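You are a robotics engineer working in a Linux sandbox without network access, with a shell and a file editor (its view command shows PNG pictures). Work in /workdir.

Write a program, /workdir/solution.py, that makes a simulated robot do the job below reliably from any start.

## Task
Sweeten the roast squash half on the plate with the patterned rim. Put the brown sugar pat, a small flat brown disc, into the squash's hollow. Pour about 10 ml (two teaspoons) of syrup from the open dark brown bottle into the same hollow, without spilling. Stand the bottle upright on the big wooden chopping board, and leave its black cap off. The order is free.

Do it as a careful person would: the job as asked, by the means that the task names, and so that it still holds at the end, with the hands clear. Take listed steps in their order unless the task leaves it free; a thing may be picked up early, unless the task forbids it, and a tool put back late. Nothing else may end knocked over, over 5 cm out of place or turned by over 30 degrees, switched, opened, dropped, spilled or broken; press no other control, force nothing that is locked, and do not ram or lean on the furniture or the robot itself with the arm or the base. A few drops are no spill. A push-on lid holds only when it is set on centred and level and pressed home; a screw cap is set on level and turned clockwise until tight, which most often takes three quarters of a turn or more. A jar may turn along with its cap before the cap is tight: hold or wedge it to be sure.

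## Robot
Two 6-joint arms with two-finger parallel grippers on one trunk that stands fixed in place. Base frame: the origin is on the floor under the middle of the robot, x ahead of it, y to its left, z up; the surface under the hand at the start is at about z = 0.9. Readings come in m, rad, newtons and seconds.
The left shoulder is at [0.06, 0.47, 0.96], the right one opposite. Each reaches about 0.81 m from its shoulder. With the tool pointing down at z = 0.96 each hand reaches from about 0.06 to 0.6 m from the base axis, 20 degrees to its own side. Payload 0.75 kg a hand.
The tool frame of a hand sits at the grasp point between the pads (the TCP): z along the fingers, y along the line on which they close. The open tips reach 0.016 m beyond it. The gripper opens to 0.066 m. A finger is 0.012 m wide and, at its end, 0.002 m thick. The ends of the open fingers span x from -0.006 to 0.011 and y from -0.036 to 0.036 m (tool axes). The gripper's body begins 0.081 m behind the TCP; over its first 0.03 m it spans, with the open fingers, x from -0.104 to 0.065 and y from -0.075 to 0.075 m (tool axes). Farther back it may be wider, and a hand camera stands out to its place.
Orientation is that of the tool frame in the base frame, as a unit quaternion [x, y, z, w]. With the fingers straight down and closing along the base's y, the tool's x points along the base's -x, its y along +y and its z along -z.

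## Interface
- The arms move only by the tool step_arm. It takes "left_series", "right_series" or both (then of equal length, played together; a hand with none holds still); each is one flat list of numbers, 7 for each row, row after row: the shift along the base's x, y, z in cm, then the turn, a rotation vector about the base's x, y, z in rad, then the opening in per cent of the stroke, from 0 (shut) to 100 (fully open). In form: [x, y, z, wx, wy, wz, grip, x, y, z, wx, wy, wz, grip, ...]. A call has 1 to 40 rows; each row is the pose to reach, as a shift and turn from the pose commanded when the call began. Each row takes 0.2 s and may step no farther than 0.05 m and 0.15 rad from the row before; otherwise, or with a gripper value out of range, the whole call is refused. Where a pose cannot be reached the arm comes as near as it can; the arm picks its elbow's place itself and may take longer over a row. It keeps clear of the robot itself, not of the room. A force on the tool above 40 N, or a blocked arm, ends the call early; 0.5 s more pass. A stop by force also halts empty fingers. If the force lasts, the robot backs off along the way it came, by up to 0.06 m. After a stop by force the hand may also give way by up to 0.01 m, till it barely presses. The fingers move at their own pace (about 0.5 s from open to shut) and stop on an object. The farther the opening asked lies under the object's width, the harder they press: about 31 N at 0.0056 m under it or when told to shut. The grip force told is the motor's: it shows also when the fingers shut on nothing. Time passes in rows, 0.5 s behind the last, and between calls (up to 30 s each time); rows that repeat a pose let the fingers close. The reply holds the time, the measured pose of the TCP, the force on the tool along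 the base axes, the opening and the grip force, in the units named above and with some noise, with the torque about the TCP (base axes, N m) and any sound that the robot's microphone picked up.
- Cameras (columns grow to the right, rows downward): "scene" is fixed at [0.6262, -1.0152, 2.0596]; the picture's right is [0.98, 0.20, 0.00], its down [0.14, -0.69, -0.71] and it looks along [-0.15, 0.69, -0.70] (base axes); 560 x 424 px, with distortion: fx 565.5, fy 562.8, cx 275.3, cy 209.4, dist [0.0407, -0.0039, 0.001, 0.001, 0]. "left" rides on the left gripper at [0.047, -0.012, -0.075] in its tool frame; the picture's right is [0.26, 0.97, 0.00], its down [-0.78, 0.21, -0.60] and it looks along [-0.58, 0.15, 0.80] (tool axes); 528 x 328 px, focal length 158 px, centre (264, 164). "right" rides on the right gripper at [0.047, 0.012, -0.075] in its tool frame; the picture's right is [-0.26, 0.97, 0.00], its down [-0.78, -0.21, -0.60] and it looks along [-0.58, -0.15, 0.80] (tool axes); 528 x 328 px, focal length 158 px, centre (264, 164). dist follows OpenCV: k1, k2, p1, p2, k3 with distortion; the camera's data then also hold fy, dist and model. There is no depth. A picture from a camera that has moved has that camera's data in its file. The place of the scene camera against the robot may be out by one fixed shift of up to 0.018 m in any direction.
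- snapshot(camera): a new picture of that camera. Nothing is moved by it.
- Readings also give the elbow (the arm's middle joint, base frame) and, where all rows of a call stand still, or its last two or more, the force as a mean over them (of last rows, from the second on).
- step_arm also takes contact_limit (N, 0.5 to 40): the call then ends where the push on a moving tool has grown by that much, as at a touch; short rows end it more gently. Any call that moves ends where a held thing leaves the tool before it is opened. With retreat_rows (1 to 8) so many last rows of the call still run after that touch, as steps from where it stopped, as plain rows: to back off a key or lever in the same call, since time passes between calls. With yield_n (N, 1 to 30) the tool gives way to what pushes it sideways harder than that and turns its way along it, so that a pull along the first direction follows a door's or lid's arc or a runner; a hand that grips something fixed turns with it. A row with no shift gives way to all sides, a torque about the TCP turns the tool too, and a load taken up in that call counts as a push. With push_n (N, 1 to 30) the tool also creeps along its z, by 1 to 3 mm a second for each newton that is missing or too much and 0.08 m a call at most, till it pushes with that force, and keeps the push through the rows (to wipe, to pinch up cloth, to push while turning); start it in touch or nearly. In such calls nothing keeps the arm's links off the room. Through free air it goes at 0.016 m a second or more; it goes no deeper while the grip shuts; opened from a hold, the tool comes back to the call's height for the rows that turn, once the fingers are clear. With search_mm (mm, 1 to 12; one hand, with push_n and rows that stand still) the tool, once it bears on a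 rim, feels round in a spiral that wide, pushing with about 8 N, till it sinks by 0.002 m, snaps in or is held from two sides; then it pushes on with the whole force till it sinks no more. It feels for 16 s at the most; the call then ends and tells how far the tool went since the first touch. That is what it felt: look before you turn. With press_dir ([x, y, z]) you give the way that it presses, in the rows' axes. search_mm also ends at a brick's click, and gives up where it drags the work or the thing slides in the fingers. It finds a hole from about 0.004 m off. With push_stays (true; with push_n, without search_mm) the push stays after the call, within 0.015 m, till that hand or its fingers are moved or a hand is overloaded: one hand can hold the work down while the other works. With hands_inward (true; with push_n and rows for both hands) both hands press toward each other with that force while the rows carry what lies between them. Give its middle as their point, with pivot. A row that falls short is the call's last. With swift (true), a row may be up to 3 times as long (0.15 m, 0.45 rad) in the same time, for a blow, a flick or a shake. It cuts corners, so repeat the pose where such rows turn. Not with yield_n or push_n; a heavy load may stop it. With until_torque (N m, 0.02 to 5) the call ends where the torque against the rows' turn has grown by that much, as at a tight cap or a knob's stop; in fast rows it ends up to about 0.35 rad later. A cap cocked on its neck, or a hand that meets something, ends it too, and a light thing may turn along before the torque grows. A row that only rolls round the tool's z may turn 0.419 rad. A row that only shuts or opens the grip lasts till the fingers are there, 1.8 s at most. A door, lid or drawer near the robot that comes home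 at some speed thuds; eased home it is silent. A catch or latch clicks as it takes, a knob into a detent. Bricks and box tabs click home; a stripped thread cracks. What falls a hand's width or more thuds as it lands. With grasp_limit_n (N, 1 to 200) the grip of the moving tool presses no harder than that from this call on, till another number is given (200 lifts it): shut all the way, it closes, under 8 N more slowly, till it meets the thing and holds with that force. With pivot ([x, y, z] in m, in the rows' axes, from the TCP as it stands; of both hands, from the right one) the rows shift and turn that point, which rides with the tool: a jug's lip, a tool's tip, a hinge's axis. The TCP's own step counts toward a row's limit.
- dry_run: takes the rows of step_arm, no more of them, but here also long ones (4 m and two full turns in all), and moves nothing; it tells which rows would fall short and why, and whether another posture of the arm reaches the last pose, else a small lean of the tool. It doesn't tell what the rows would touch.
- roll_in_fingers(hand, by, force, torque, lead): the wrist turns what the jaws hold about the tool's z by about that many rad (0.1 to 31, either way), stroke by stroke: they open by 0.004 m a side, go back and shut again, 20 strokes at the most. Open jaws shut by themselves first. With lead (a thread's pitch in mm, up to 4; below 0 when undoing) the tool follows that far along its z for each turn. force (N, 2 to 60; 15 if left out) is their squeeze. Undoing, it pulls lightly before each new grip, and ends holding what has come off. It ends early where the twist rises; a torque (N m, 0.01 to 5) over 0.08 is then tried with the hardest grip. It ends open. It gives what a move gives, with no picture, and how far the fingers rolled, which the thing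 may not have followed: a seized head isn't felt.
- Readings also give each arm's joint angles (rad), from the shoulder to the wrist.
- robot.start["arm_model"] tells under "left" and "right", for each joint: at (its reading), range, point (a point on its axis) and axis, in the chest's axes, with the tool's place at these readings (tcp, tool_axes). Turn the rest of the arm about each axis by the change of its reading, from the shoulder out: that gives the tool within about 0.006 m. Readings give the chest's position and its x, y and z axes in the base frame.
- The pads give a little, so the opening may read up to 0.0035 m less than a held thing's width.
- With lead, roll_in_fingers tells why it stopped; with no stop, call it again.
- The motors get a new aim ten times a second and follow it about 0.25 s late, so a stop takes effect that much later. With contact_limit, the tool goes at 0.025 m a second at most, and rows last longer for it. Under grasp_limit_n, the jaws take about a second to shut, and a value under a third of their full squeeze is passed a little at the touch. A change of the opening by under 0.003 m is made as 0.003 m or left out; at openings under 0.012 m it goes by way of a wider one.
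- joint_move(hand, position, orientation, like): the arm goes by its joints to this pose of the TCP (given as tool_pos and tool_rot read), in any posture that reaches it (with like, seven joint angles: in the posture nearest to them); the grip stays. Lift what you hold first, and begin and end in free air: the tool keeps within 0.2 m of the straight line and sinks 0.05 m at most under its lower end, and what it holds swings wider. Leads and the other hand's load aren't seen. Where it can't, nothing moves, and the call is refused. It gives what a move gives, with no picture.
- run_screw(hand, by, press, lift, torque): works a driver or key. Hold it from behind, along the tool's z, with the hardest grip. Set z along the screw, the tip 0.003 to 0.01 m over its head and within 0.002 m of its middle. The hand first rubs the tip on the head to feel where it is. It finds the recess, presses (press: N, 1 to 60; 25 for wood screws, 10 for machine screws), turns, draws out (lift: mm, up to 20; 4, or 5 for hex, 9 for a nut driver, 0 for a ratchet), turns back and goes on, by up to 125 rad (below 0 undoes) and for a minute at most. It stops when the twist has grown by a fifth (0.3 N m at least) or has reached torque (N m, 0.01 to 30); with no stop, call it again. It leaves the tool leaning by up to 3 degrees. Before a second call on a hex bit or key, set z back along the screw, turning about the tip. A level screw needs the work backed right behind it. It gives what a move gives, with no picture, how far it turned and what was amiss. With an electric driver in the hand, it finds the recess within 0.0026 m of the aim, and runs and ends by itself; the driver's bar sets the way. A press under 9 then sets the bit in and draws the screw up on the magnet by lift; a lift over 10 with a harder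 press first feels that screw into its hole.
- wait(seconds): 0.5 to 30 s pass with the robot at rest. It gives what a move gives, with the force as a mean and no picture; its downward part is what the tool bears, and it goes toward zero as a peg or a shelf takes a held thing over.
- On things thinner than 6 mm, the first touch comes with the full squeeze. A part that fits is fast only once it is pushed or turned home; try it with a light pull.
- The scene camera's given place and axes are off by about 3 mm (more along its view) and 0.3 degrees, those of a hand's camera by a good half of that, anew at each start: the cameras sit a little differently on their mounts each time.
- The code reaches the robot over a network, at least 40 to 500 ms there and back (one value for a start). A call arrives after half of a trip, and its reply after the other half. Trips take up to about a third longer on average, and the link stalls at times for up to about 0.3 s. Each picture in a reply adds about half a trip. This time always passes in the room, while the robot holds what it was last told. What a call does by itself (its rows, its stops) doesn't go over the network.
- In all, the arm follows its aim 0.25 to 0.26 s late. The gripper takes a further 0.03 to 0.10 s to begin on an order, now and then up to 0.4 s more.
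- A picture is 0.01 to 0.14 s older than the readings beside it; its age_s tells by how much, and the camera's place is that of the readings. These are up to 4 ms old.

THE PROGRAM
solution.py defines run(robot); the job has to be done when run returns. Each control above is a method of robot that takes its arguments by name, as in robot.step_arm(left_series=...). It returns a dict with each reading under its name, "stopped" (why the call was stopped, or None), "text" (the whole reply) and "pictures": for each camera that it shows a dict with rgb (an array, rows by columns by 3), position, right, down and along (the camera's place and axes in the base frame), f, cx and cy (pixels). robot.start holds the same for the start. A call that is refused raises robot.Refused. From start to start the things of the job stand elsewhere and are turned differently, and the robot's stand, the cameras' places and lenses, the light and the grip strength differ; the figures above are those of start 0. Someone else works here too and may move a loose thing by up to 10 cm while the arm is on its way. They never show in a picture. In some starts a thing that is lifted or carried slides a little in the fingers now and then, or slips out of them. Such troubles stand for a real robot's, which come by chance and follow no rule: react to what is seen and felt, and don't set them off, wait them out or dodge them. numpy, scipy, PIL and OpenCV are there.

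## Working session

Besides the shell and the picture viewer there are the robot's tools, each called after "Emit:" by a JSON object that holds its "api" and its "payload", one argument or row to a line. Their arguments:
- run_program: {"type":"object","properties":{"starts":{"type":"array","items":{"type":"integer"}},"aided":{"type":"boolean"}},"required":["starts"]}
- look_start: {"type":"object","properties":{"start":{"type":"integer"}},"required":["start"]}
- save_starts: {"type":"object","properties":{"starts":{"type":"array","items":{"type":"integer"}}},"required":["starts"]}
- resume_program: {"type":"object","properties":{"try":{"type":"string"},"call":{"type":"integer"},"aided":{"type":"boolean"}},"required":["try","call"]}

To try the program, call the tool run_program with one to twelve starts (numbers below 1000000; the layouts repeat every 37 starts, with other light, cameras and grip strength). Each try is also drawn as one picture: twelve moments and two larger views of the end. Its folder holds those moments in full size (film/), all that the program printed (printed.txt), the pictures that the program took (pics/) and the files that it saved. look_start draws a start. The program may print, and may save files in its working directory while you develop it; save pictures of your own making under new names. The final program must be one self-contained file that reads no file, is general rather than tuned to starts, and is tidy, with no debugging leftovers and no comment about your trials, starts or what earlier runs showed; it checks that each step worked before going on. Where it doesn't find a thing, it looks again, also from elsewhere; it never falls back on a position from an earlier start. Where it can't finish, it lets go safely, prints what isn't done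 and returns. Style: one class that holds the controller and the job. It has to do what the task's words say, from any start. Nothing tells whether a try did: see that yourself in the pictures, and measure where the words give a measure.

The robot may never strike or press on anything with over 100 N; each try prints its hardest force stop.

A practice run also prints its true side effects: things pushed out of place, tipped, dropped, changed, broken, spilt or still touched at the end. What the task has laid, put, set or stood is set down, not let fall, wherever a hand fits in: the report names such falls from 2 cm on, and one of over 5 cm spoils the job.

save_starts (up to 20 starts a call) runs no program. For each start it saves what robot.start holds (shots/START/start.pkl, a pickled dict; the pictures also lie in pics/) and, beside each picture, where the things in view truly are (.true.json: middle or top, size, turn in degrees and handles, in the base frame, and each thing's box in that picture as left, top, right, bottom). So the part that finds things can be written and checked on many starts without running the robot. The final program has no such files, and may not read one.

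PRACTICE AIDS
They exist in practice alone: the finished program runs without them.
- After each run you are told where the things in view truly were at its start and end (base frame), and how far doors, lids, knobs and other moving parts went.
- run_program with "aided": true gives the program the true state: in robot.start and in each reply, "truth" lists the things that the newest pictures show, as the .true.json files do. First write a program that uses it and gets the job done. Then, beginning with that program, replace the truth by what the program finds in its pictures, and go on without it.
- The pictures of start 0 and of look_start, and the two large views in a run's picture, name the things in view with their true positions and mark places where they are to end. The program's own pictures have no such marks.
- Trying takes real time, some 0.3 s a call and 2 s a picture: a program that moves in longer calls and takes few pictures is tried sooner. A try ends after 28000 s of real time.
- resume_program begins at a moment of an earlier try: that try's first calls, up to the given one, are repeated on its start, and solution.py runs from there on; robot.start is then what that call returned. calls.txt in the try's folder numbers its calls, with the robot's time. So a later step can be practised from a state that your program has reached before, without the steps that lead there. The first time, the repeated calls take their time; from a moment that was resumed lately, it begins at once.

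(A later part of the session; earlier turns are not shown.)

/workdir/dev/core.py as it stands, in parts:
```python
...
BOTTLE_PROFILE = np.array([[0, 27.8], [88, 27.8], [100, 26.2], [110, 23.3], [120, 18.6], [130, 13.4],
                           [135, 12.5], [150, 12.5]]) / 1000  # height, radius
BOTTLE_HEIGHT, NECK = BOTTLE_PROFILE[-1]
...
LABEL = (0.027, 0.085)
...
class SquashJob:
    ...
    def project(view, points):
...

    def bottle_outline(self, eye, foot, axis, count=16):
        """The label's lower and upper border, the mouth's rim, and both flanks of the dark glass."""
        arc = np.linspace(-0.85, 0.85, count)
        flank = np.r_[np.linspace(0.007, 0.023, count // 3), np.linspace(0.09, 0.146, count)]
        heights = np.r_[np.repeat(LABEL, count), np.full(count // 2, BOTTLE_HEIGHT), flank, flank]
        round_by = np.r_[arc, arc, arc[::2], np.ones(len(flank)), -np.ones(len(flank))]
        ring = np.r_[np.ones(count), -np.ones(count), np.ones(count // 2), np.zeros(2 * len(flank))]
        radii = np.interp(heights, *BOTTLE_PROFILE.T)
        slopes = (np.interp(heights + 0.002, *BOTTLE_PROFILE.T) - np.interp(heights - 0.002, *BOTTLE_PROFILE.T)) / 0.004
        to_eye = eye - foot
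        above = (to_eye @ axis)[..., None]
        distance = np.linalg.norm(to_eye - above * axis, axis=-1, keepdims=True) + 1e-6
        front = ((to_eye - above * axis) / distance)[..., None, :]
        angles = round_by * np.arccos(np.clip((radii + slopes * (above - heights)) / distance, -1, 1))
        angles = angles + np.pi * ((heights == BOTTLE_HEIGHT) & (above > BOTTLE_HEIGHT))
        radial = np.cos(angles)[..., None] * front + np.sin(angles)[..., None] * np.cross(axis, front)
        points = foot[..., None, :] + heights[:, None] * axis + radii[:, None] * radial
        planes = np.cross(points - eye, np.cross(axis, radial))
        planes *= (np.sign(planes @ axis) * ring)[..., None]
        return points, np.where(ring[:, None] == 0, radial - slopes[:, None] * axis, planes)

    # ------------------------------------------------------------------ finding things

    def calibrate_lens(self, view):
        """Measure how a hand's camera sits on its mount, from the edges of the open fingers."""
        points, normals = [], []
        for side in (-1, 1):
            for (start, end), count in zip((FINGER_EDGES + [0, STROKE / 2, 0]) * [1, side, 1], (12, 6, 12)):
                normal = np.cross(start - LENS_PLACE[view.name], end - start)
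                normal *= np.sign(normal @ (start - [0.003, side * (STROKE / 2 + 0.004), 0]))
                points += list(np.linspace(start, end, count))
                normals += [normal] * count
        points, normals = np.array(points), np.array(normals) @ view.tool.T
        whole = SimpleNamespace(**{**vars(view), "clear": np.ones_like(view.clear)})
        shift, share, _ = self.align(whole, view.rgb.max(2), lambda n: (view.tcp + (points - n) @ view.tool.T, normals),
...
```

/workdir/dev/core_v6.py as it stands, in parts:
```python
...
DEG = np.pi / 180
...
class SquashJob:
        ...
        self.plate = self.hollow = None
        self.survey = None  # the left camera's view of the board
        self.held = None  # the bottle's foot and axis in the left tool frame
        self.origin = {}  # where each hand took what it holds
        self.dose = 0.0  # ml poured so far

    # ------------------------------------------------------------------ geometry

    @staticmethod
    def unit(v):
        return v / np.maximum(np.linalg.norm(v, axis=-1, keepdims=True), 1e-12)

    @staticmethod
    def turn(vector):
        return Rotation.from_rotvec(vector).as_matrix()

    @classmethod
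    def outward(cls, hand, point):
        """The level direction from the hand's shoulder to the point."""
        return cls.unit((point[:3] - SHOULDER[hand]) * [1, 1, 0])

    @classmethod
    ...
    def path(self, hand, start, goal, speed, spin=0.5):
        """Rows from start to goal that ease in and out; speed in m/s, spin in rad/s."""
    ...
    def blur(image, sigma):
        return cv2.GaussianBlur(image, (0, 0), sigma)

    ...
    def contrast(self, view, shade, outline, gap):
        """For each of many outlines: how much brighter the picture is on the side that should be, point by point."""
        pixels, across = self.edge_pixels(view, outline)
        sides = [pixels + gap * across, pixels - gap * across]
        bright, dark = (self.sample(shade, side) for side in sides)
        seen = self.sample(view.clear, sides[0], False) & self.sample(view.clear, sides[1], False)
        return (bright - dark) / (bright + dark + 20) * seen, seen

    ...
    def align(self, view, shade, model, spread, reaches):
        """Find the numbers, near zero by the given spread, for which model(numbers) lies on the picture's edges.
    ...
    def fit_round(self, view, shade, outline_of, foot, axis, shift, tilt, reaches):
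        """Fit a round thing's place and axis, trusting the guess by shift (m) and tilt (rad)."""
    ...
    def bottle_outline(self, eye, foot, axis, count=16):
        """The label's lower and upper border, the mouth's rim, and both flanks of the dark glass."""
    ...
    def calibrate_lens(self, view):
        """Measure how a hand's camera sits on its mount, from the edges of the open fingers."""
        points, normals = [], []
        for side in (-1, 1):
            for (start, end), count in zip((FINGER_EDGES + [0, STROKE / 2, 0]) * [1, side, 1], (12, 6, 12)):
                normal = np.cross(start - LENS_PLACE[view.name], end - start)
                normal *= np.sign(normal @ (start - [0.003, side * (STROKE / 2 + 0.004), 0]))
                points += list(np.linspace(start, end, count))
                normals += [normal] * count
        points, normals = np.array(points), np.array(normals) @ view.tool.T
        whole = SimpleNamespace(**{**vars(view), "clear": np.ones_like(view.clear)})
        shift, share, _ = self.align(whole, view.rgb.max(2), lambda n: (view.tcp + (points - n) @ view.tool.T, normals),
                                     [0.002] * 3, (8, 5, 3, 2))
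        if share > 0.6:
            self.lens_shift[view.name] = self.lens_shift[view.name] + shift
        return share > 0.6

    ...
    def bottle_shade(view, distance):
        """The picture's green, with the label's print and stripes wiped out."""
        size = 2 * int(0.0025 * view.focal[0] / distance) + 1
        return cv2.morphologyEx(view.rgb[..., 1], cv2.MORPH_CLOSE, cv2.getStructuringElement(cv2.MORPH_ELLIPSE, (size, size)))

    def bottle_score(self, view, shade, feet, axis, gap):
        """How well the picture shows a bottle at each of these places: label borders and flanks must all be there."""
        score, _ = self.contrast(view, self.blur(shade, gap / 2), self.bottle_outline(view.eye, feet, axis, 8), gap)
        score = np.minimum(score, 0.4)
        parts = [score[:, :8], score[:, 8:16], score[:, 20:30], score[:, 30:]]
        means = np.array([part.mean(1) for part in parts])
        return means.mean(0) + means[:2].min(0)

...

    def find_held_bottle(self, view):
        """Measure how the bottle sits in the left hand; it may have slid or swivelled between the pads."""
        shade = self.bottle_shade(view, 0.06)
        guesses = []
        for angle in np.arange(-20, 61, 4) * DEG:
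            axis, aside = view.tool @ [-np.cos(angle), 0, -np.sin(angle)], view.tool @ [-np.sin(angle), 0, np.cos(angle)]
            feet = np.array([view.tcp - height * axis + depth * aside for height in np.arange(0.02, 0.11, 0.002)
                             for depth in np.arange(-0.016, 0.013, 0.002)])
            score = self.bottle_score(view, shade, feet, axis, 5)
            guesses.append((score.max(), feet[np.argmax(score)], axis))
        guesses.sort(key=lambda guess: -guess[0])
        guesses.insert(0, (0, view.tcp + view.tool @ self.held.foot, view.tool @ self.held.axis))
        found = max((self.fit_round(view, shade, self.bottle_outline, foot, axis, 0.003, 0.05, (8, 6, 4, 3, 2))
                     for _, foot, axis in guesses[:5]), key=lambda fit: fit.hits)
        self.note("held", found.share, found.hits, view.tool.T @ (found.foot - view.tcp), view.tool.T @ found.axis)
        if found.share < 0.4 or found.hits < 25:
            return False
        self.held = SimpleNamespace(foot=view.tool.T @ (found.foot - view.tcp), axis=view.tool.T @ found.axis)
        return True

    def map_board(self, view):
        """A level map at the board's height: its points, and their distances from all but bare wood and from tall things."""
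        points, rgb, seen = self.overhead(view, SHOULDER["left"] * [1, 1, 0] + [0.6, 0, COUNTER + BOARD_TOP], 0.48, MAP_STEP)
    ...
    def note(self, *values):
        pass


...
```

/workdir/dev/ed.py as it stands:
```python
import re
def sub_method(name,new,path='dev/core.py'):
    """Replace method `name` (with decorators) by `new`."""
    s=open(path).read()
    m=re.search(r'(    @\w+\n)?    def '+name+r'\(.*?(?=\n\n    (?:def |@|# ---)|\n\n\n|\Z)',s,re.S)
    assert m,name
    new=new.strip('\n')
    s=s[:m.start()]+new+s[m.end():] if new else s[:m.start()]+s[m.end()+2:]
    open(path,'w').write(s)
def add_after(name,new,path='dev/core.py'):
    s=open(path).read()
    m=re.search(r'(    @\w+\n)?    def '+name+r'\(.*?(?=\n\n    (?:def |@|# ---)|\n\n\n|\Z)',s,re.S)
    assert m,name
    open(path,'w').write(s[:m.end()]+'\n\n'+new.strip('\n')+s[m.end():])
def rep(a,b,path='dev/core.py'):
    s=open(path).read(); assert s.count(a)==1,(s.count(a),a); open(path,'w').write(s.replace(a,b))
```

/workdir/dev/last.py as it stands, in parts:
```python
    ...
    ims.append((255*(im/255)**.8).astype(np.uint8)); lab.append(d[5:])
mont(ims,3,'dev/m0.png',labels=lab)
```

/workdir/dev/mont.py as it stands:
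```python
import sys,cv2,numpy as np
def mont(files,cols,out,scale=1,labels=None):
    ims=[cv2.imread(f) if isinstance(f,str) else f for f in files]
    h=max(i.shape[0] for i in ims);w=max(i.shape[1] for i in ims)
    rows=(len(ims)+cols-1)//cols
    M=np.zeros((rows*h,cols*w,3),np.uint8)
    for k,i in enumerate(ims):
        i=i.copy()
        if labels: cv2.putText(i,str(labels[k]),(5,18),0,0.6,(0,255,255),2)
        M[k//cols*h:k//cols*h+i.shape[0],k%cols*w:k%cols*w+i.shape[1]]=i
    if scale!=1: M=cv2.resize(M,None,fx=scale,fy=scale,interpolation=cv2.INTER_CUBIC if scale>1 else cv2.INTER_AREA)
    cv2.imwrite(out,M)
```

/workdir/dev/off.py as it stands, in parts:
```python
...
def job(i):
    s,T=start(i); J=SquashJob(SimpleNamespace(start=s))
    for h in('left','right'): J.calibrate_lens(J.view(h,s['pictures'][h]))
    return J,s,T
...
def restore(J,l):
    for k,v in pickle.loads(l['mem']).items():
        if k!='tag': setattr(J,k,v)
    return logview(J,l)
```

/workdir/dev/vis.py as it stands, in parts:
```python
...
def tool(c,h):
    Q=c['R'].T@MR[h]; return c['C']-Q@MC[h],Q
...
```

```bash
cd /workdir && cat > dev/e1.py <<'E'
import sys; sys.path.insert(0,'dev')
from ed import *
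sub_method('bottle_score','''
    def bottle_score(self, view, shade, feet, axis, gap, unseen=0.0):
        """How well the picture shows a bottle at each of these places: label borders and flanks must all be there."""
        score, seen = self.contrast(view, self.blur(shade, gap / 2), self.bottle_outline(view.eye, feet, axis, 8), gap)
        score = np.where(seen, np.minimum(score, 0.4), unseen)
        parts = [score[:, :8], score[:, 8:16], score[:, 20:30], score[:, 30:]]
        means = np.array([part.mean(1) for part in parts])
        return means.mean(0) + means[:2].min(0)
''')
sub_method('find_held_bottle','''
    def find_held_bottle(self, view):
        """Measure how the bottle sits in the left hand; it may have slid down or inward, or swivelled between the pads."""
        view = self.unmasked(view)
        shade = self.bottle_shade(view, 0.03)
        heights, depths = np.meshgrid(np.arange(0.02, 0.11, 0.002), np.arange(-0.032, 0.013, 0.002))
        guesses = []
        for angle in np.arange(0, 61, 4) * DEG:
            axis, aside = view.tool @ [-np.cos(angle), 0, -np.sin(angle)], view.tool @ [-np.sin(angle), 0, np.cos(angle)]
            feet = view.tcp - np.outer(heights, axis) + np.outer(depths, aside)
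            score = self.bottle_score(view, shade, feet, axis, 5, 0.1)
            guesses.append((score.max(), feet[np.argmax(score)], axis))
        guesses.sort(key=lambda guess: -guess[0])
        guesses.insert(0, (0, view.tcp + view.tool @ self.held.foot, view.tool @ self.held.axis))
        found = max((self.fit_round(view, shade, self.bottle_outline, foot, axis, 0.003, 0.05, (8, 6, 4, 3, 2))
                     for _, foot, axis in guesses[:5]), key=lambda fit: fit.hits)
        self.note("held", found.share, found.hits, view.tool.T @ (found.foot - view.tcp), view.tool.T @ found.axis)
        if found.share < 0.4 or found.hits < 25:
            return False
        self.held = SimpleNamespace(foot=view.tool.T @ (found.foot - view.tcp), axis=view.tool.T @ found.axis)
        return True
''')
add_after('hide','''
    @staticmethod
    def unmasked(view):
        """The same view with nothing left out, for the fingers themselves and for what stands before them."""
        return SimpleNamespace(**{**vars(view), "clear": np.ones_like(view.clear)})
''')
rep('''        whole = SimpleNamespace(**{**vars(view), "clear": np.ones_like(view.clear)})
        shift, share, _ = self.align(whole, view.rgb.max(2), lambda n: (view.tcp + (points - n) @ view.tool.T, normals),
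                                     [0.002] * 3, (8, 5, 3, 2))''','''        shift, share, _ = self.align(self.unmasked(view), view.rgb.max(2),
                                     lambda n: (view.tcp + (points - n) @ view.tool.T, normals), [0.002] * 3, (8, 5, 3, 2))''')
E
python3 dev/e1.py; cat > dev/th.py <<'E'
import sys; sys.path.insert(0,'dev')
from off import *
import core_v6
S=pickle.load(open('dev/held.pkl','rb'))
J=job(0)[0]; O=core_v6.SquashJob(J.robot)
R=[]
for i,l in enumerate(S):
    row=[]
    for K in ((O,J) if not os.path.exists('dev/held_old.pkl') else (J,)):
        v=restore(K,l); got=[]
        K.note=lambda *a: got.append(a)
        t=time.process_time(); K.find_held_bottle(v); t=time.process_time()-t
        _,share,hits,f,a=got[-1]
        row.append((share,hits,f,a,t))
    R.append(row)
if not os.path.exists('dev/held_old.pkl'): pickle.dump([r[0] for r in R],open('dev/held_old.pkl','wb'))
pickle.dump([r[-1] for r in R],open('dev/held_new.pkl','wb'))
E
cat > dev/th2.py <<'E'
import pickle,numpy as np,sys
S=pickle.load(open('dev/held.pkl','rb'));O=pickle.load(open('dev/held_old.pkl','rb'));N=pickle.load(open('dev/held_new.pkl','rb'))
def d(r):
    sh,h,f,a,t=r; return f"{sh:.2f} {h:2d} h{-f@a*1000:3.0f} d{(f@[a[2],0,-a[0]])*1000:4.0f} y{(f+0.06*a)[1]*1000:3.0f} ang{np.degrees(np.arctan2(-a[2],-a[0])):3.0f} side{np.degrees(a[1]):3.0f}"
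for i,(l,o,n) in enumerate(zip(S,O,N)):
    lip=np.linalg.norm(o[2]+0.15*o[3]-n[2]-0.15*n[3])
    if n[0]<float(sys.argv[1]) or o[0]<0.45 or lip>0.008: print(i,l['run'],l['tag'][:7],f"w{l['last']['left_gripper_width']*1000:.1f}",'|',d(o),'|',d(n),f"lip{lip*1000:.0f}")
print('share',np.percentile([n[0] for n in N],[0,5,50]),np.percentile([n[0] for n in O],[0,5,50]),'hits',np.percentile([n[1] for n in N],[0,5,50]),'time',np.mean([n[4] for n in N]),np.mean([n[4] for n in O]))
E
rm -f dev/held_old.pkl; time python3 dev/th.py; python3 dev/th2.py 0.5
```

```text
Still running in the background as job /tmp/bash_jobs.1000/cb8d1bda6837 (pid 9517).
```

```bash
cat /tmp/bash_jobs.1000/cb8d1bda6837/stdout /tmp/bash_jobs.1000/cb8d1bda6837/stderr
```

```text
0 036_start10 24check w51.3 | 0.59 43 h 51 d  -6 y  0 ang 28 side  0 | 0.48 37 h 51 d  -5 y -0 ang 28 side  1 lip1
1 036_start10 26check w51.3 | 0.69 52 h 51 d  -6 y  2 ang 27 side  1 | 0.47 37 h 51 d  -6 y  2 ang 26 side  1 lip1
5 036_start11 20check w52.2 | 0.57 43 h 50 d  -6 y -1 ang 25 side -1 | 0.50 37 h 49 d  -7 y  1 ang 28 side  2 lip8
9 036_start11 55check w50.4 | 0.80 52 h 54 d -12 y -0 ang 31 side -3 | 0.39 28 h 52 d -10 y -1 ang 33 side -2 lip2
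15 036_start15 21check w52.3 | 0.67 48 h 50 d  -6 y  0 ang 29 side -1 | 0.48 36 h 49 d  -6 y  0 ang 30 side -1 lip1
20 036_start16 30check w52.0 | 0.62 47 h 50 d  -6 y  0 ang 27 side  0 | 0.47 35 h 50 d  -5 y  1 ang 28 side  0 lip1
22 036_start16 33check w52.0 | 0.58 44 h 51 d  -5 y  1 ang 26 side  1 | 0.48 37 h 51 d  -5 y  1 ang 26 side  1 lip1
23 036_start16 72check w51.7 | 0.70 52 h 49 d  -4 y  0 ang 31 side  0 | 0.47 35 h 50 d  -6 y  1 ang 28 side  0 lip3
25 036_start9 21check w52.1 | 0.61 46 h 50 d  -5 y -0 ang 28 side  0 | 0.42 33 h 50 d  -5 y  0 ang 28 side  0 lip1
26 036_start9 23check w52.1 | 0.64 50 h 50 d  -4 y  1 ang 28 side  1 | 0.43 35 h 51 d  -6 y  1 ang 26 side  0 lip2
27 036_start9 24check w52.1 | 0.62 48 h 50 d  -5 y  1 ang 27 side  1 | 0.47 37 h 50 d  -5 y  0 ang 28 side  0 lip2
28 036_start9 50check w52.1 | 0.54 40 h 49 d  -5 y  1 ang 29 side  0 | 0.47 37 h 50 d  -6 y  0 ang 28 side  0 lip1
30 040_start10 22check w51.3 | 0.63 45 h 49 d  -6 y -0 ang 28 side  0 | 0.47 35 h 49 d  -6 y -0 ang 29 side  1 lip1
31 040_start10 24check w51.3 | 0.64 49 h 50 d  -6 y  2 ang 27 side  1 | 0.49 38 h 50 d  -6 y  2 ang 27 side  1 lip0
32 040_start10 25check w51.3 | 0.63 46 h 50 d  -6 y  2 ang 28 side -1 | 0.49 37 h 49 d  -6 y  1 ang 29 side -1 lip1
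35 040_start10 66check w51.3 | 0.69 50 h 49 d  -6 y  0 ang 30 side  1 | 0.48 36 h 49 d  -6 y  2 ang 29 side -1 lip1
37 040_start15 25check w51.1 | 0.67 47 h 50 d  -8 y  0 ang 29 side -1 | 0.47 35 h 50 d  -8 y  0 ang 28 side -0 lip1
44 040_start16 25check w51.7 | 0.68 50 h 50 d  -5 y  0 ang 28 side -0 | 0.48 36 h 50 d  -5 y  0 ang 28 side  0 lip1
52 040_start17 33check w51.7 | 0.66 51 h 50 d  -8 y  2 ang 26 side  0 | 0.44 33 h 49 d  -7 y  0 ang 29 side -1 lip6
54 040_start17 35check w51.7 | 0.65 50 h 50 d  -7 y  2 ang 27 side  1 | 0.47 36 h 50 d  -7 y  1 ang 27 side  1 lip1
56 040_start17 38check w51.7 | 0.70 54 h 50 d  -8 y  2 ang 27 side  0 | 0.48 36 h 50 d  -7 y  1 ang 28 side -0 lip2
62 040_start17 45check w51.7 | 0.64 49 h 51 d  -8 y  1 ang 26 side  1 | 0.48 37 h 51 d  -8 y  1 ang 27 side  0 lip1
66 040_start17 50check w51.3 | 0.63 48 h 51 d  -8 y  2 ang 26 side  1 | 0.45 35 h 51 d  -8 y  1 ang 27 side -0 lip2
84 041_start37 23check w51.0 | 0.56 40 h 50 d  -7 y  0 ang 29 side  0 | 0.43 32 h 50 d  -7 y  0 ang 29 side  0 lip1
86 041_start37 26check w51.0 | 0.59 44 h 51 d  -8 y  1 ang 28 side  1 | 0.49 37 h 51 d  -8 y  0 ang 27 side  1 lip0
98 041_start39 20check w52.0 | 0.60 43 h 49 d  -8 y -0 ang 28 side -1 | 0.49 36 h 49 d  -7 y -0 ang 29 side -0 lip1
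105 041_start40 33check w53.0 | 0.60 45 h 49 d  -4 y  1 ang 30 side -0 | 0.48 37 h 49 d  -5 y  0 ang 29 side  0 lip1
111 041_start40 76check w51.2 | 0.57 44 h 52 d  -9 y  1 ang 26 side  1 | 0.47 37 h 52 d -10 y  1 ang 26 side  1 lip1
112 041_start41 35check w51.9 | 0.66 47 h 50 d  -6 y  0 ang 30 side -1 | 0.49 36 h 50 d  -7 y  0 ang 29 side  0 lip2
117 041_start41 75check w48.3 | 0.59 35 h 59 d -19 y  1 ang 29 side  1 | 0.61 36 h 56 d -22 y -1 ang 31 side -1 lip9
118 041_start41 76check w48.3 | 0.71 41 h 59 d -20 y  1 ang 27 side  1 | 0.41 29 h 59 d -20 y  1 ang 27 side  1 lip0
119 052_start41 22check w51.2 | 0.59 41 h 52 d  -9 y -0 ang 28 side -1 | 0.49 36 h 51 d  -9 y -0 ang 28 side -1 lip1
126 052_start42 21check w52.3 | 0.57 43 h 50 d  -6 y -0 ang 29 side -0 | 0.45 35 h 50 d  -5 y -0 ang 30 side  1 lip2
127 052_start42 23check w52.1 | 0.63 50 h 51 d  -6 y  2 ang 28 side  0 | 0.45 35 h 51 d  -6 y  2 ang 28 side  1 lip0
131 052_start42 63check w52.1 | 0.63 47 h 50 d  -6 y  1 ang 29 side -1 | 0.49 38 h 50 d  -7 y  0 ang 28 side -0 lip1
140 052_start44 20check w52.4 | 0.68 50 h 50 d  -5 y  0 ang 30 side  0 | 0.45 33 h 50 d  -5 y  1 ang 30 side  0 lip1
141 052_start44 22check w52.4 | 0.60 45 h 51 d  -6 y  1 ang 28 side  1 | 0.48 36 h 51 d  -5 y  1 ang 29 side  1 lip0
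147 052_start45 24check w52.4 | 0.59 43 h 52 d  -6 y -1 ang 26 side -1 | 0.48 36 h 51 d  -7 y  0 ang 28 side  0 lip6
148 052_start45 26check w52.4 | 0.69 53 h 58 d  -6 y  1 ang 28 side  2 | 0.49 39 h 58 d  -6 y  1 ang 28 side  1 lip1
153 052_start55 23check w51.6 | 0.58 42 h 50 d  -7 y  0 ang 28 side -0 | 0.49 37 h 50 d  -8 y  1 ang 29 side  1 lip3
160 053_start46 21check w52.1 | 0.59 44 h 50 d  -6 y -0 ang 27 side -0 | 0.46 35 h 50 d  -5 y  1 ang 28 side -0 lip1
167 053_start47 26check w51.7 | 0.60 42 h 50 d  -6 y  0 ang 29 side -1 | 0.47 35 h 50 d  -6 y  1 ang 29 side -1 lip0
168 053_start47 28check w51.7 | 0.64 48 h 51 d  -6 y  2 ang 27 side  0 | 0.48 37 h 51 d  -6 y  1 ang 28 side  0 lip2
174 053_start48 24check w52.1 | 0.68 52 h 50 d  -5 y  1 ang 29 side  1 | 0.47 36 h 50 d  -5 y  1 ang 29 side  1 lip0
178 053_start48 62check w52.0 | 0.59 44 h 50 d  -5 y  1 ang 31 side  0 | 0.48 36 h 50 d  -6 y  0 ang 30 side -0 lip2
181 053_start49 27check w51.7 | 0.67 51 h 50 d  -6 y  1 ang 28 side  1 | 0.48 37 h 50 d  -5 y  1 ang 28 side  1 lip1
182 053_start49 28check w51.7 | 0.64 47 h 50 d  -5 y  2 ang 29 side -1 | 0.49 37 h 50 d  -5 y  2 ang 29 side -1 lip1
187 053_start50 32check w51.4 | 0.58 42 h 50 d  -8 y -0 ang 28 side  0 | 0.44 33 h 50 d  -7 y  0 ang 29 side  0 lip1
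188 053_start50 34check w50.8 | 0.71 50 h 52 d -10 y  0 ang 29 side -1 | 0.45 34 h 52 d -10 y  0 ang 29 side -1 lip0
189 053_start50 35check w50.8 | 0.63 44 h 52 d -10 y -0 ang 28 side -1 | 0.47 35 h 52 d -10 y  0 ang 29 side -2 lip1
194 053_start51 21check w51.8 | 0.62 45 h 49 d  -6 y  1 ang 29 side  1 | 0.46 34 h 49 d  -6 y  1 ang 29 side  1 lip1
198 053_start51 59check w51.4 | 0.56 40 h 49 d  -7 y  1 ang 29 side  1 | 0.44 32 h 49 d  -8 y  0 ang 29 side  1 lip1
199 053_start51 60check w51.4 | 0.65 46 h 49 d  -7 y  1 ang 29 side  0 | 0.49 36 h 49 d  -8 y  1 ang 29 side  1 lip1
200 053_start52 22check w51.5 | 0.57 40 h 49 d  -7 y  0 ang 30 side -1 | 0.42 30 h 49 d  -8 y  0 ang 29 side -0 lip1
202 053_start52 25check w51.5 | 0.57 40 h 49 d  -7 y  0 ang 30 side  0 | 0.49 35 h 49 d  -7 y  0 ang 30 side -0 lip1
207 053_start53 24check w51.5 | 0.58 43 h 50 d  -7 y  0 ang 28 side -0 | 0.49 38 h 50 d  -8 y  0 ang 27 side -0 lip1
224 053_start56 59check w52.3 | 0.73 53 h 50 d  -4 y -0 ang 32 side  0 | 0.49 37 h 50 d  -4 y -1 ang 30 side  0 lip3
231 054_start74 75check w50.5 | 0.77 50 h 55 d -13 y -0 ang 32 side  1 | 0.59 41 h 53 d -13 y -1 ang 36 side -3 lip10
238 054_start75 65check w48.6 | 0.51 32 h 65 d -19 y -1 ang 24 side  3 | 0.77 49 h 60 d -20 y -0 ang 34 side -2 lip18
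244 054_start76 73check w46.3 | 0.27 13 h 75 d -16 y  0 ang 23 side -1 | 0.84 38 h 79 d -27 y -2 ang 39 side  1 lip33
245 054_start76 75check w46.0 | 0.14 10 h 50 d  13 y  1 ang  0 side  1 | 0.78 36 h 84 d -31 y  0 ang 36 side  1 lip101
246 054_start76 77check w45.0 | 0.18 13 h 51 d  12 y  1 ang -3 side  1 | 0.91 40 h 82 d -34 y -2 ang 36 side  0 lip106
247 054_start76 78check w45.0 | 0.25 19 h 54 d   9 y  2 ang -5 side  2 | 0.68 30 h 83 d -35 y -1 ang 36 side  0 lip106
248 054_start76 79check w45.0 | 0.19 14 h 54 d   9 y  2 ang -6 side  1 | 0.75 33 h 83 d -36 y -1 ang 36 side -0 lip107
249 054_start77 32check w50.8 | 0.51 36 h 53 d -10 y -1 ang 27 side -0 | 0.46 34 h 52 d -10 y -0 ang 29 side  1 lip5
254 054_start77 76check w48.2 | 0.25 17 h 67 d -17 y -0 ang 20 side  0 | 0.52 26 h 60 d -24 y  0 ang 38 side -1 lip35
255 054_start77 78check w48.2 | 0.28 19 h 67 d -17 y -0 ang 18 side -1 | 0.57 28 h 60 d -24 y -0 ang 39 side -0 lip37
256 054_start77 80check w48.2 | 0.27 18 h 67 d -17 y -0 ang 18 side -1 | 0.68 25 h 68 d -31 y -0 ang 32 side -1 lip34
257 054_start77 81check w47.5 | 0.21 14 h 21 d -11 y  1 ang  4 side  0 | 0.66 23 h 65 d -30 y -1 ang 37 side  1 lip96
258 054_start77 82check w47.5 | 0.18 13 h 76 d -13 y  0 ang -9 side  1 | 0.66 23 h 65 d -30 y -1 ang 37 side  0 lip77
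259 054_start78 33check w52.2 | 0.63 47 h 50 d  -6 y -1 ang 28 side -0 | 0.46 35 h 49 d  -6 y -0 ang 29 side  0 lip2
260 054_start78 35check w51.8 | 0.72 53 h 50 d  -7 y  0 ang 28 side -0 | 0.48 37 h 50 d  -7 y  0 ang 28 side -1 lip1
265 054_start79 29check w52.1 | 0.66 48 h 50 d  -6 y  0 ang 29 side -0 | 0.49 37 h 50 d  -6 y  1 ang 29 side -0 lip0
share [0.3943662  0.45724816 0.54666667] [0.1369863  0.55338164 0.66450216] hits [23. 33. 41.] time 1.2106418573602964 1.2851108944999994

real	11m42.058s
user	10m39.669s
sys	0m42.913s
```

```bash
cd /workdir && cat > dev/e2.py <<'E'
import sys; sys.path.insert(0,'dev')
from ed import *
sub_method('bottle_shade','''
    @staticmethod
    def bottle_shade(view, distance, stretch=1):
        """The picture's green, with the label's print and stripes wiped out; stretch times as far up and down."""
        half = int(0.0025 * view.focal[0] / distance)
        wiper = cv2.getStructuringElement(cv2.MORPH_ELLIPSE, (2 * half + 1, 2 * half * stretch + 1))
        return cv2.morphologyEx(view.rgb[..., 1], cv2.MORPH_CLOSE, wiper)
''')
rep("self.bottle_shade(view, 0.03)","self.bottle_shade(view, 0.06, 2)")
E
python3 dev/e2.py; cat > dev/tv.py <<'E'
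import sys; sys.path.insert(0,'dev')
from off import *
S=pickle.load(open('dev/held.pkl','rb')); J=job(0)[0]; ims=[];lab=[]
for i in map(int,sys.argv[1:]):
    l=S[i]; v=restore(J,l); got=[]; J.note=lambda *a: got.append(a); J.find_held_bottle(v)
    _,sh,h,f,a=got[-1]
    s=f"{i} {sh:.2f} {h:2d} h{-f@a*1000:3.0f} d{(f@[a[2],0,-a[0]])*1000:4.0f} y{(f+0.06*a)[1]*1000:3.0f} ang{np.degrees(np.arctan2(-a[2],-a[0])):3.0f} side{np.degrees(a[1]):3.0f}"
    print(s,l['run'],l['tag'])
    o=J.bottle_outline(v.eye,v.tcp+v.tool@f,v.tool@a)
    im=cv2.resize(l['pic']['rgb'][:,:,::-1],None,fx=1.5,fy=1.5)
    for u in J.project(v,o[0]): cv2.circle(im,tuple(np.clip((u+0.5)*1.5,-99,999).astype(int).tolist()),2,(0,255,0),-1)
    ims.append(np.ascontiguousarray(im[:,190:680])); lab.append(s.replace('  ',' ')[:32])
mont(ims,4,'dev/m0.png',labels=lab)
E
python3 dev/tv.py 0 25 238 243 244 246 247 254 256 257 258 118
```

```text
0 0.58 45 h 50 d  -6 y -0 ang 29 side  0 036_start10 24check_bottle
25 0.47 36 h 49 d  -4 y  1 ang 29 side  0 036_start9 21check_bottle
238 0.78 50 h 60 d -21 y  0 ang 34 side -2 054_start75 65check_bottle
243 0.69 45 h 79 d -13 y -0 ang 29 side  0 054_start76 66follow_slide
244 0.84 38 h 79 d -27 y -2 ang 39 side  1 054_start76 73check_bottle
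246 0.72 34 h 85 d -33 y  1 ang 34 side  1 054_start76 77check_bottle
247 0.70 31 h 83 d -35 y -1 ang 36 side -0 054_start76 78check_bottle
254 0.74 39 h 61 d -23 y -1 ang 36 side -1 054_start77 76check_bottle
256 0.69 33 h 60 d -24 y -0 ang 38 side -0 054_start77 80check_bottle
257 0.69 27 h 62 d -28 y -1 ang 39 side  0 054_start77 81check_bottle
258 0.69 27 h 63 d -28 y -1 ang 38 side  0 054_start77 82check_bottle
118 0.53 37 h 59 d -20 y  1 ang 27 side  1 041_start41 76check_bottle
```

View /workdir/dev/m0.png

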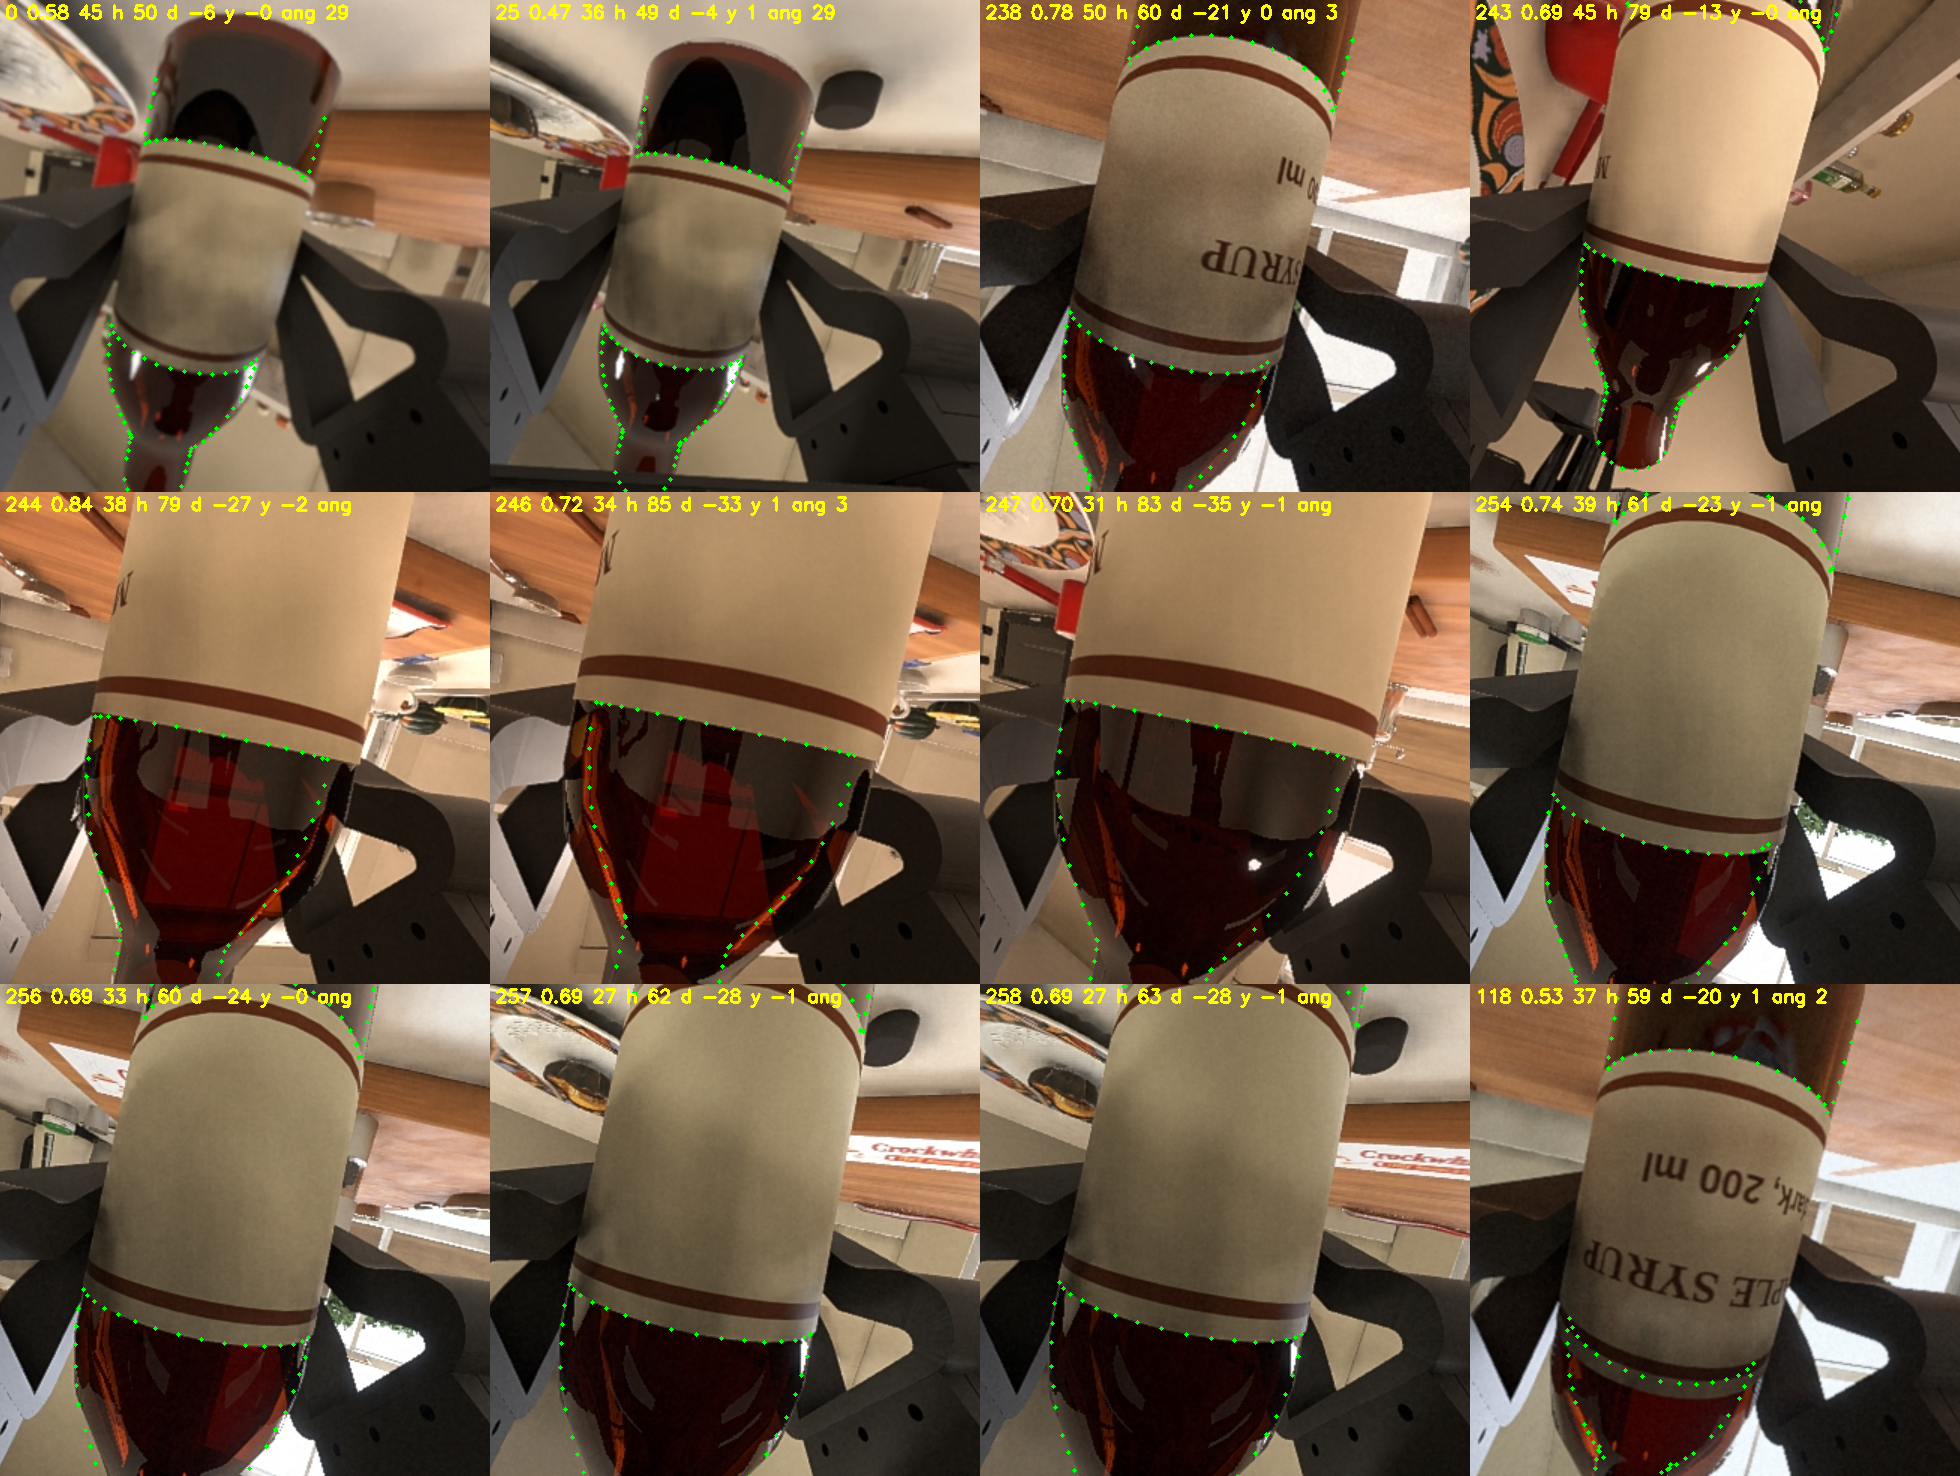

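```bash
cd /workdir && cat > dev/e3.py <<'E'
import sys; sys.path.insert(0,'dev')
from ed import *
sub_method('bottle_outline','''
    def bottle_outline(self, eye, foot, axis, count=16):
        """The label's lower and upper border, the mouth's rim, and both flanks of the dark glass."""
        arc = np.linspace(-0.85, 0.85, count)
        flank = np.r_[np.linspace(0.007, 0.023, count // 3), np.linspace(0.09, 0.146, count)]
        heights = np.r_[np.repeat(LABEL, count), np.full(count // 2, BOTTLE_HEIGHT), flank, flank]
        round_by = np.r_[arc, arc, arc[::2], np.ones(len(flank)), -np.ones(len(flank))]
        ring = np.r_[np.ones(count), -np.ones(count), np.ones(count // 2), np.zeros(2 * len(flank))]
        return self.bottle_edges(eye, foot, axis, heights, round_by, ring)

    def label_outline(self, eye, foot, axis, count=20):
        """The label's borders and flanks. The flanks count both ways, as the room may be brighter or darker."""
        arc, flank = np.linspace(-0.9, 0.9, count), np.linspace(LABEL[0] + 0.002, LABEL[1] - 0.002, count)
        heights = np.r_[np.repeat(LABEL, count), np.tile(flank, 4)]
        round_by = np.r_[arc, arc, np.repeat([1, -1, 1, -1], count)]
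        points, normals = self.bottle_edges(eye, foot, axis, heights, round_by, np.repeat([1, -1, 0, 0, 0, 0], count))
        return points, normals * np.repeat([1, 1, 1, 1, -1, -1], count)[:, None]

    def bottle_edges(self, eye, foot, axis, heights, round_by, ring):
        """Points on the bottle, round_by from its front (0) to a flank (1, -1), on rings brighter above (1) or below (-1)."""
        radii = np.interp(heights, *BOTTLE_PROFILE.T)
        slopes = (np.interp(heights + 0.002, *BOTTLE_PROFILE.T) - np.interp(heights - 0.002, *BOTTLE_PROFILE.T)) / 0.004
        to_eye = eye - foot
        above = (to_eye @ axis)[..., None]
        distance = np.linalg.norm(to_eye - above * axis, axis=-1, keepdims=True) + 1e-6
        front = ((to_eye - above * axis) / distance)[..., None, :]
        angles = round_by * np.arccos(np.clip((radii + slopes * (above - heights)) / distance, -1, 1))
        angles = angles + np.pi * ((heights == BOTTLE_HEIGHT) & (above > BOTTLE_HEIGHT))
        radial = np.cos(angles)[..., None] * front + np.sin(angles)[..., None] * np.cross(axis, front)
        points = foot[..., None, :] + heights[:, None] * axis + radii[:, None] * radial
        planes = np.cross(points - eye, np.cross(axis, radial))
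        planes *= (np.sign(planes @ axis) * ring)[..., None]
        return points, np.where(ring[:, None] == 0, radial - slopes[:, None] * axis, planes)
''')
rep("self.fit_round(view, shade, self.bottle_outline, foot, axis, 0.003, 0.05, (8, 6, 4, 3, 2))","self.fit_round(view, shade, self.label_outline, foot, axis, 0.003, 0.05, (12, 8, 6, 4, 3, 2))")
E
python3 dev/e3.py; sed -i 's/o=J.bottle_outline(v.eye,v.tcp+v.tool@f,v.tool@a)/o=[np.r_[J.bottle_outline(v.eye,v.tcp+v.tool@f,v.tool@a)[0][32:],J.label_outline(v.eye,v.tcp+v.tool@f,v.tool@a)[0]]]/' dev/tv.py; python3 dev/tv.py 0 25 238 243 244 246 247 254 256 257 258 118
```

```text
0 0.39 47 h 49 d  -9 y  0 ang 29 side  0 036_start10 24check_bottle
25 0.41 49 h 48 d  -8 y  0 ang 29 side  0 036_start9 21check_bottle
238 0.42 50 h 58 d -22 y -0 ang 39 side  0 054_start75 65check_bottle
243 0.55 58 h 79 d -15 y -1 ang 30 side -0 054_start76 66follow_slide
244 0.55 44 h 83 d -33 y -1 ang 35 side  1 054_start76 73check_bottle
246 0.39 28 h 86 d -36 y -1 ang 33 side  1 054_start76 77check_bottle
247 0.45 33 h 85 d -36 y -2 ang 34 side  0 054_start76 78check_bottle
254 0.49 53 h 62 d -26 y -0 ang 37 side  0 054_start77 76check_bottle
256 0.50 55 h 62 d -26 y -0 ang 37 side  0 054_start77 80check_bottle
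257 0.53 56 h 63 d -28 y -0 ang 38 side  0 054_start77 81check_bottle
258 0.50 52 h 63 d -28 y -0 ang 38 side  0 054_start77 82check_bottle
118 0.40 48 h 54 d -25 y -0 ang 31 side  0 041_start41 76check_bottle
```

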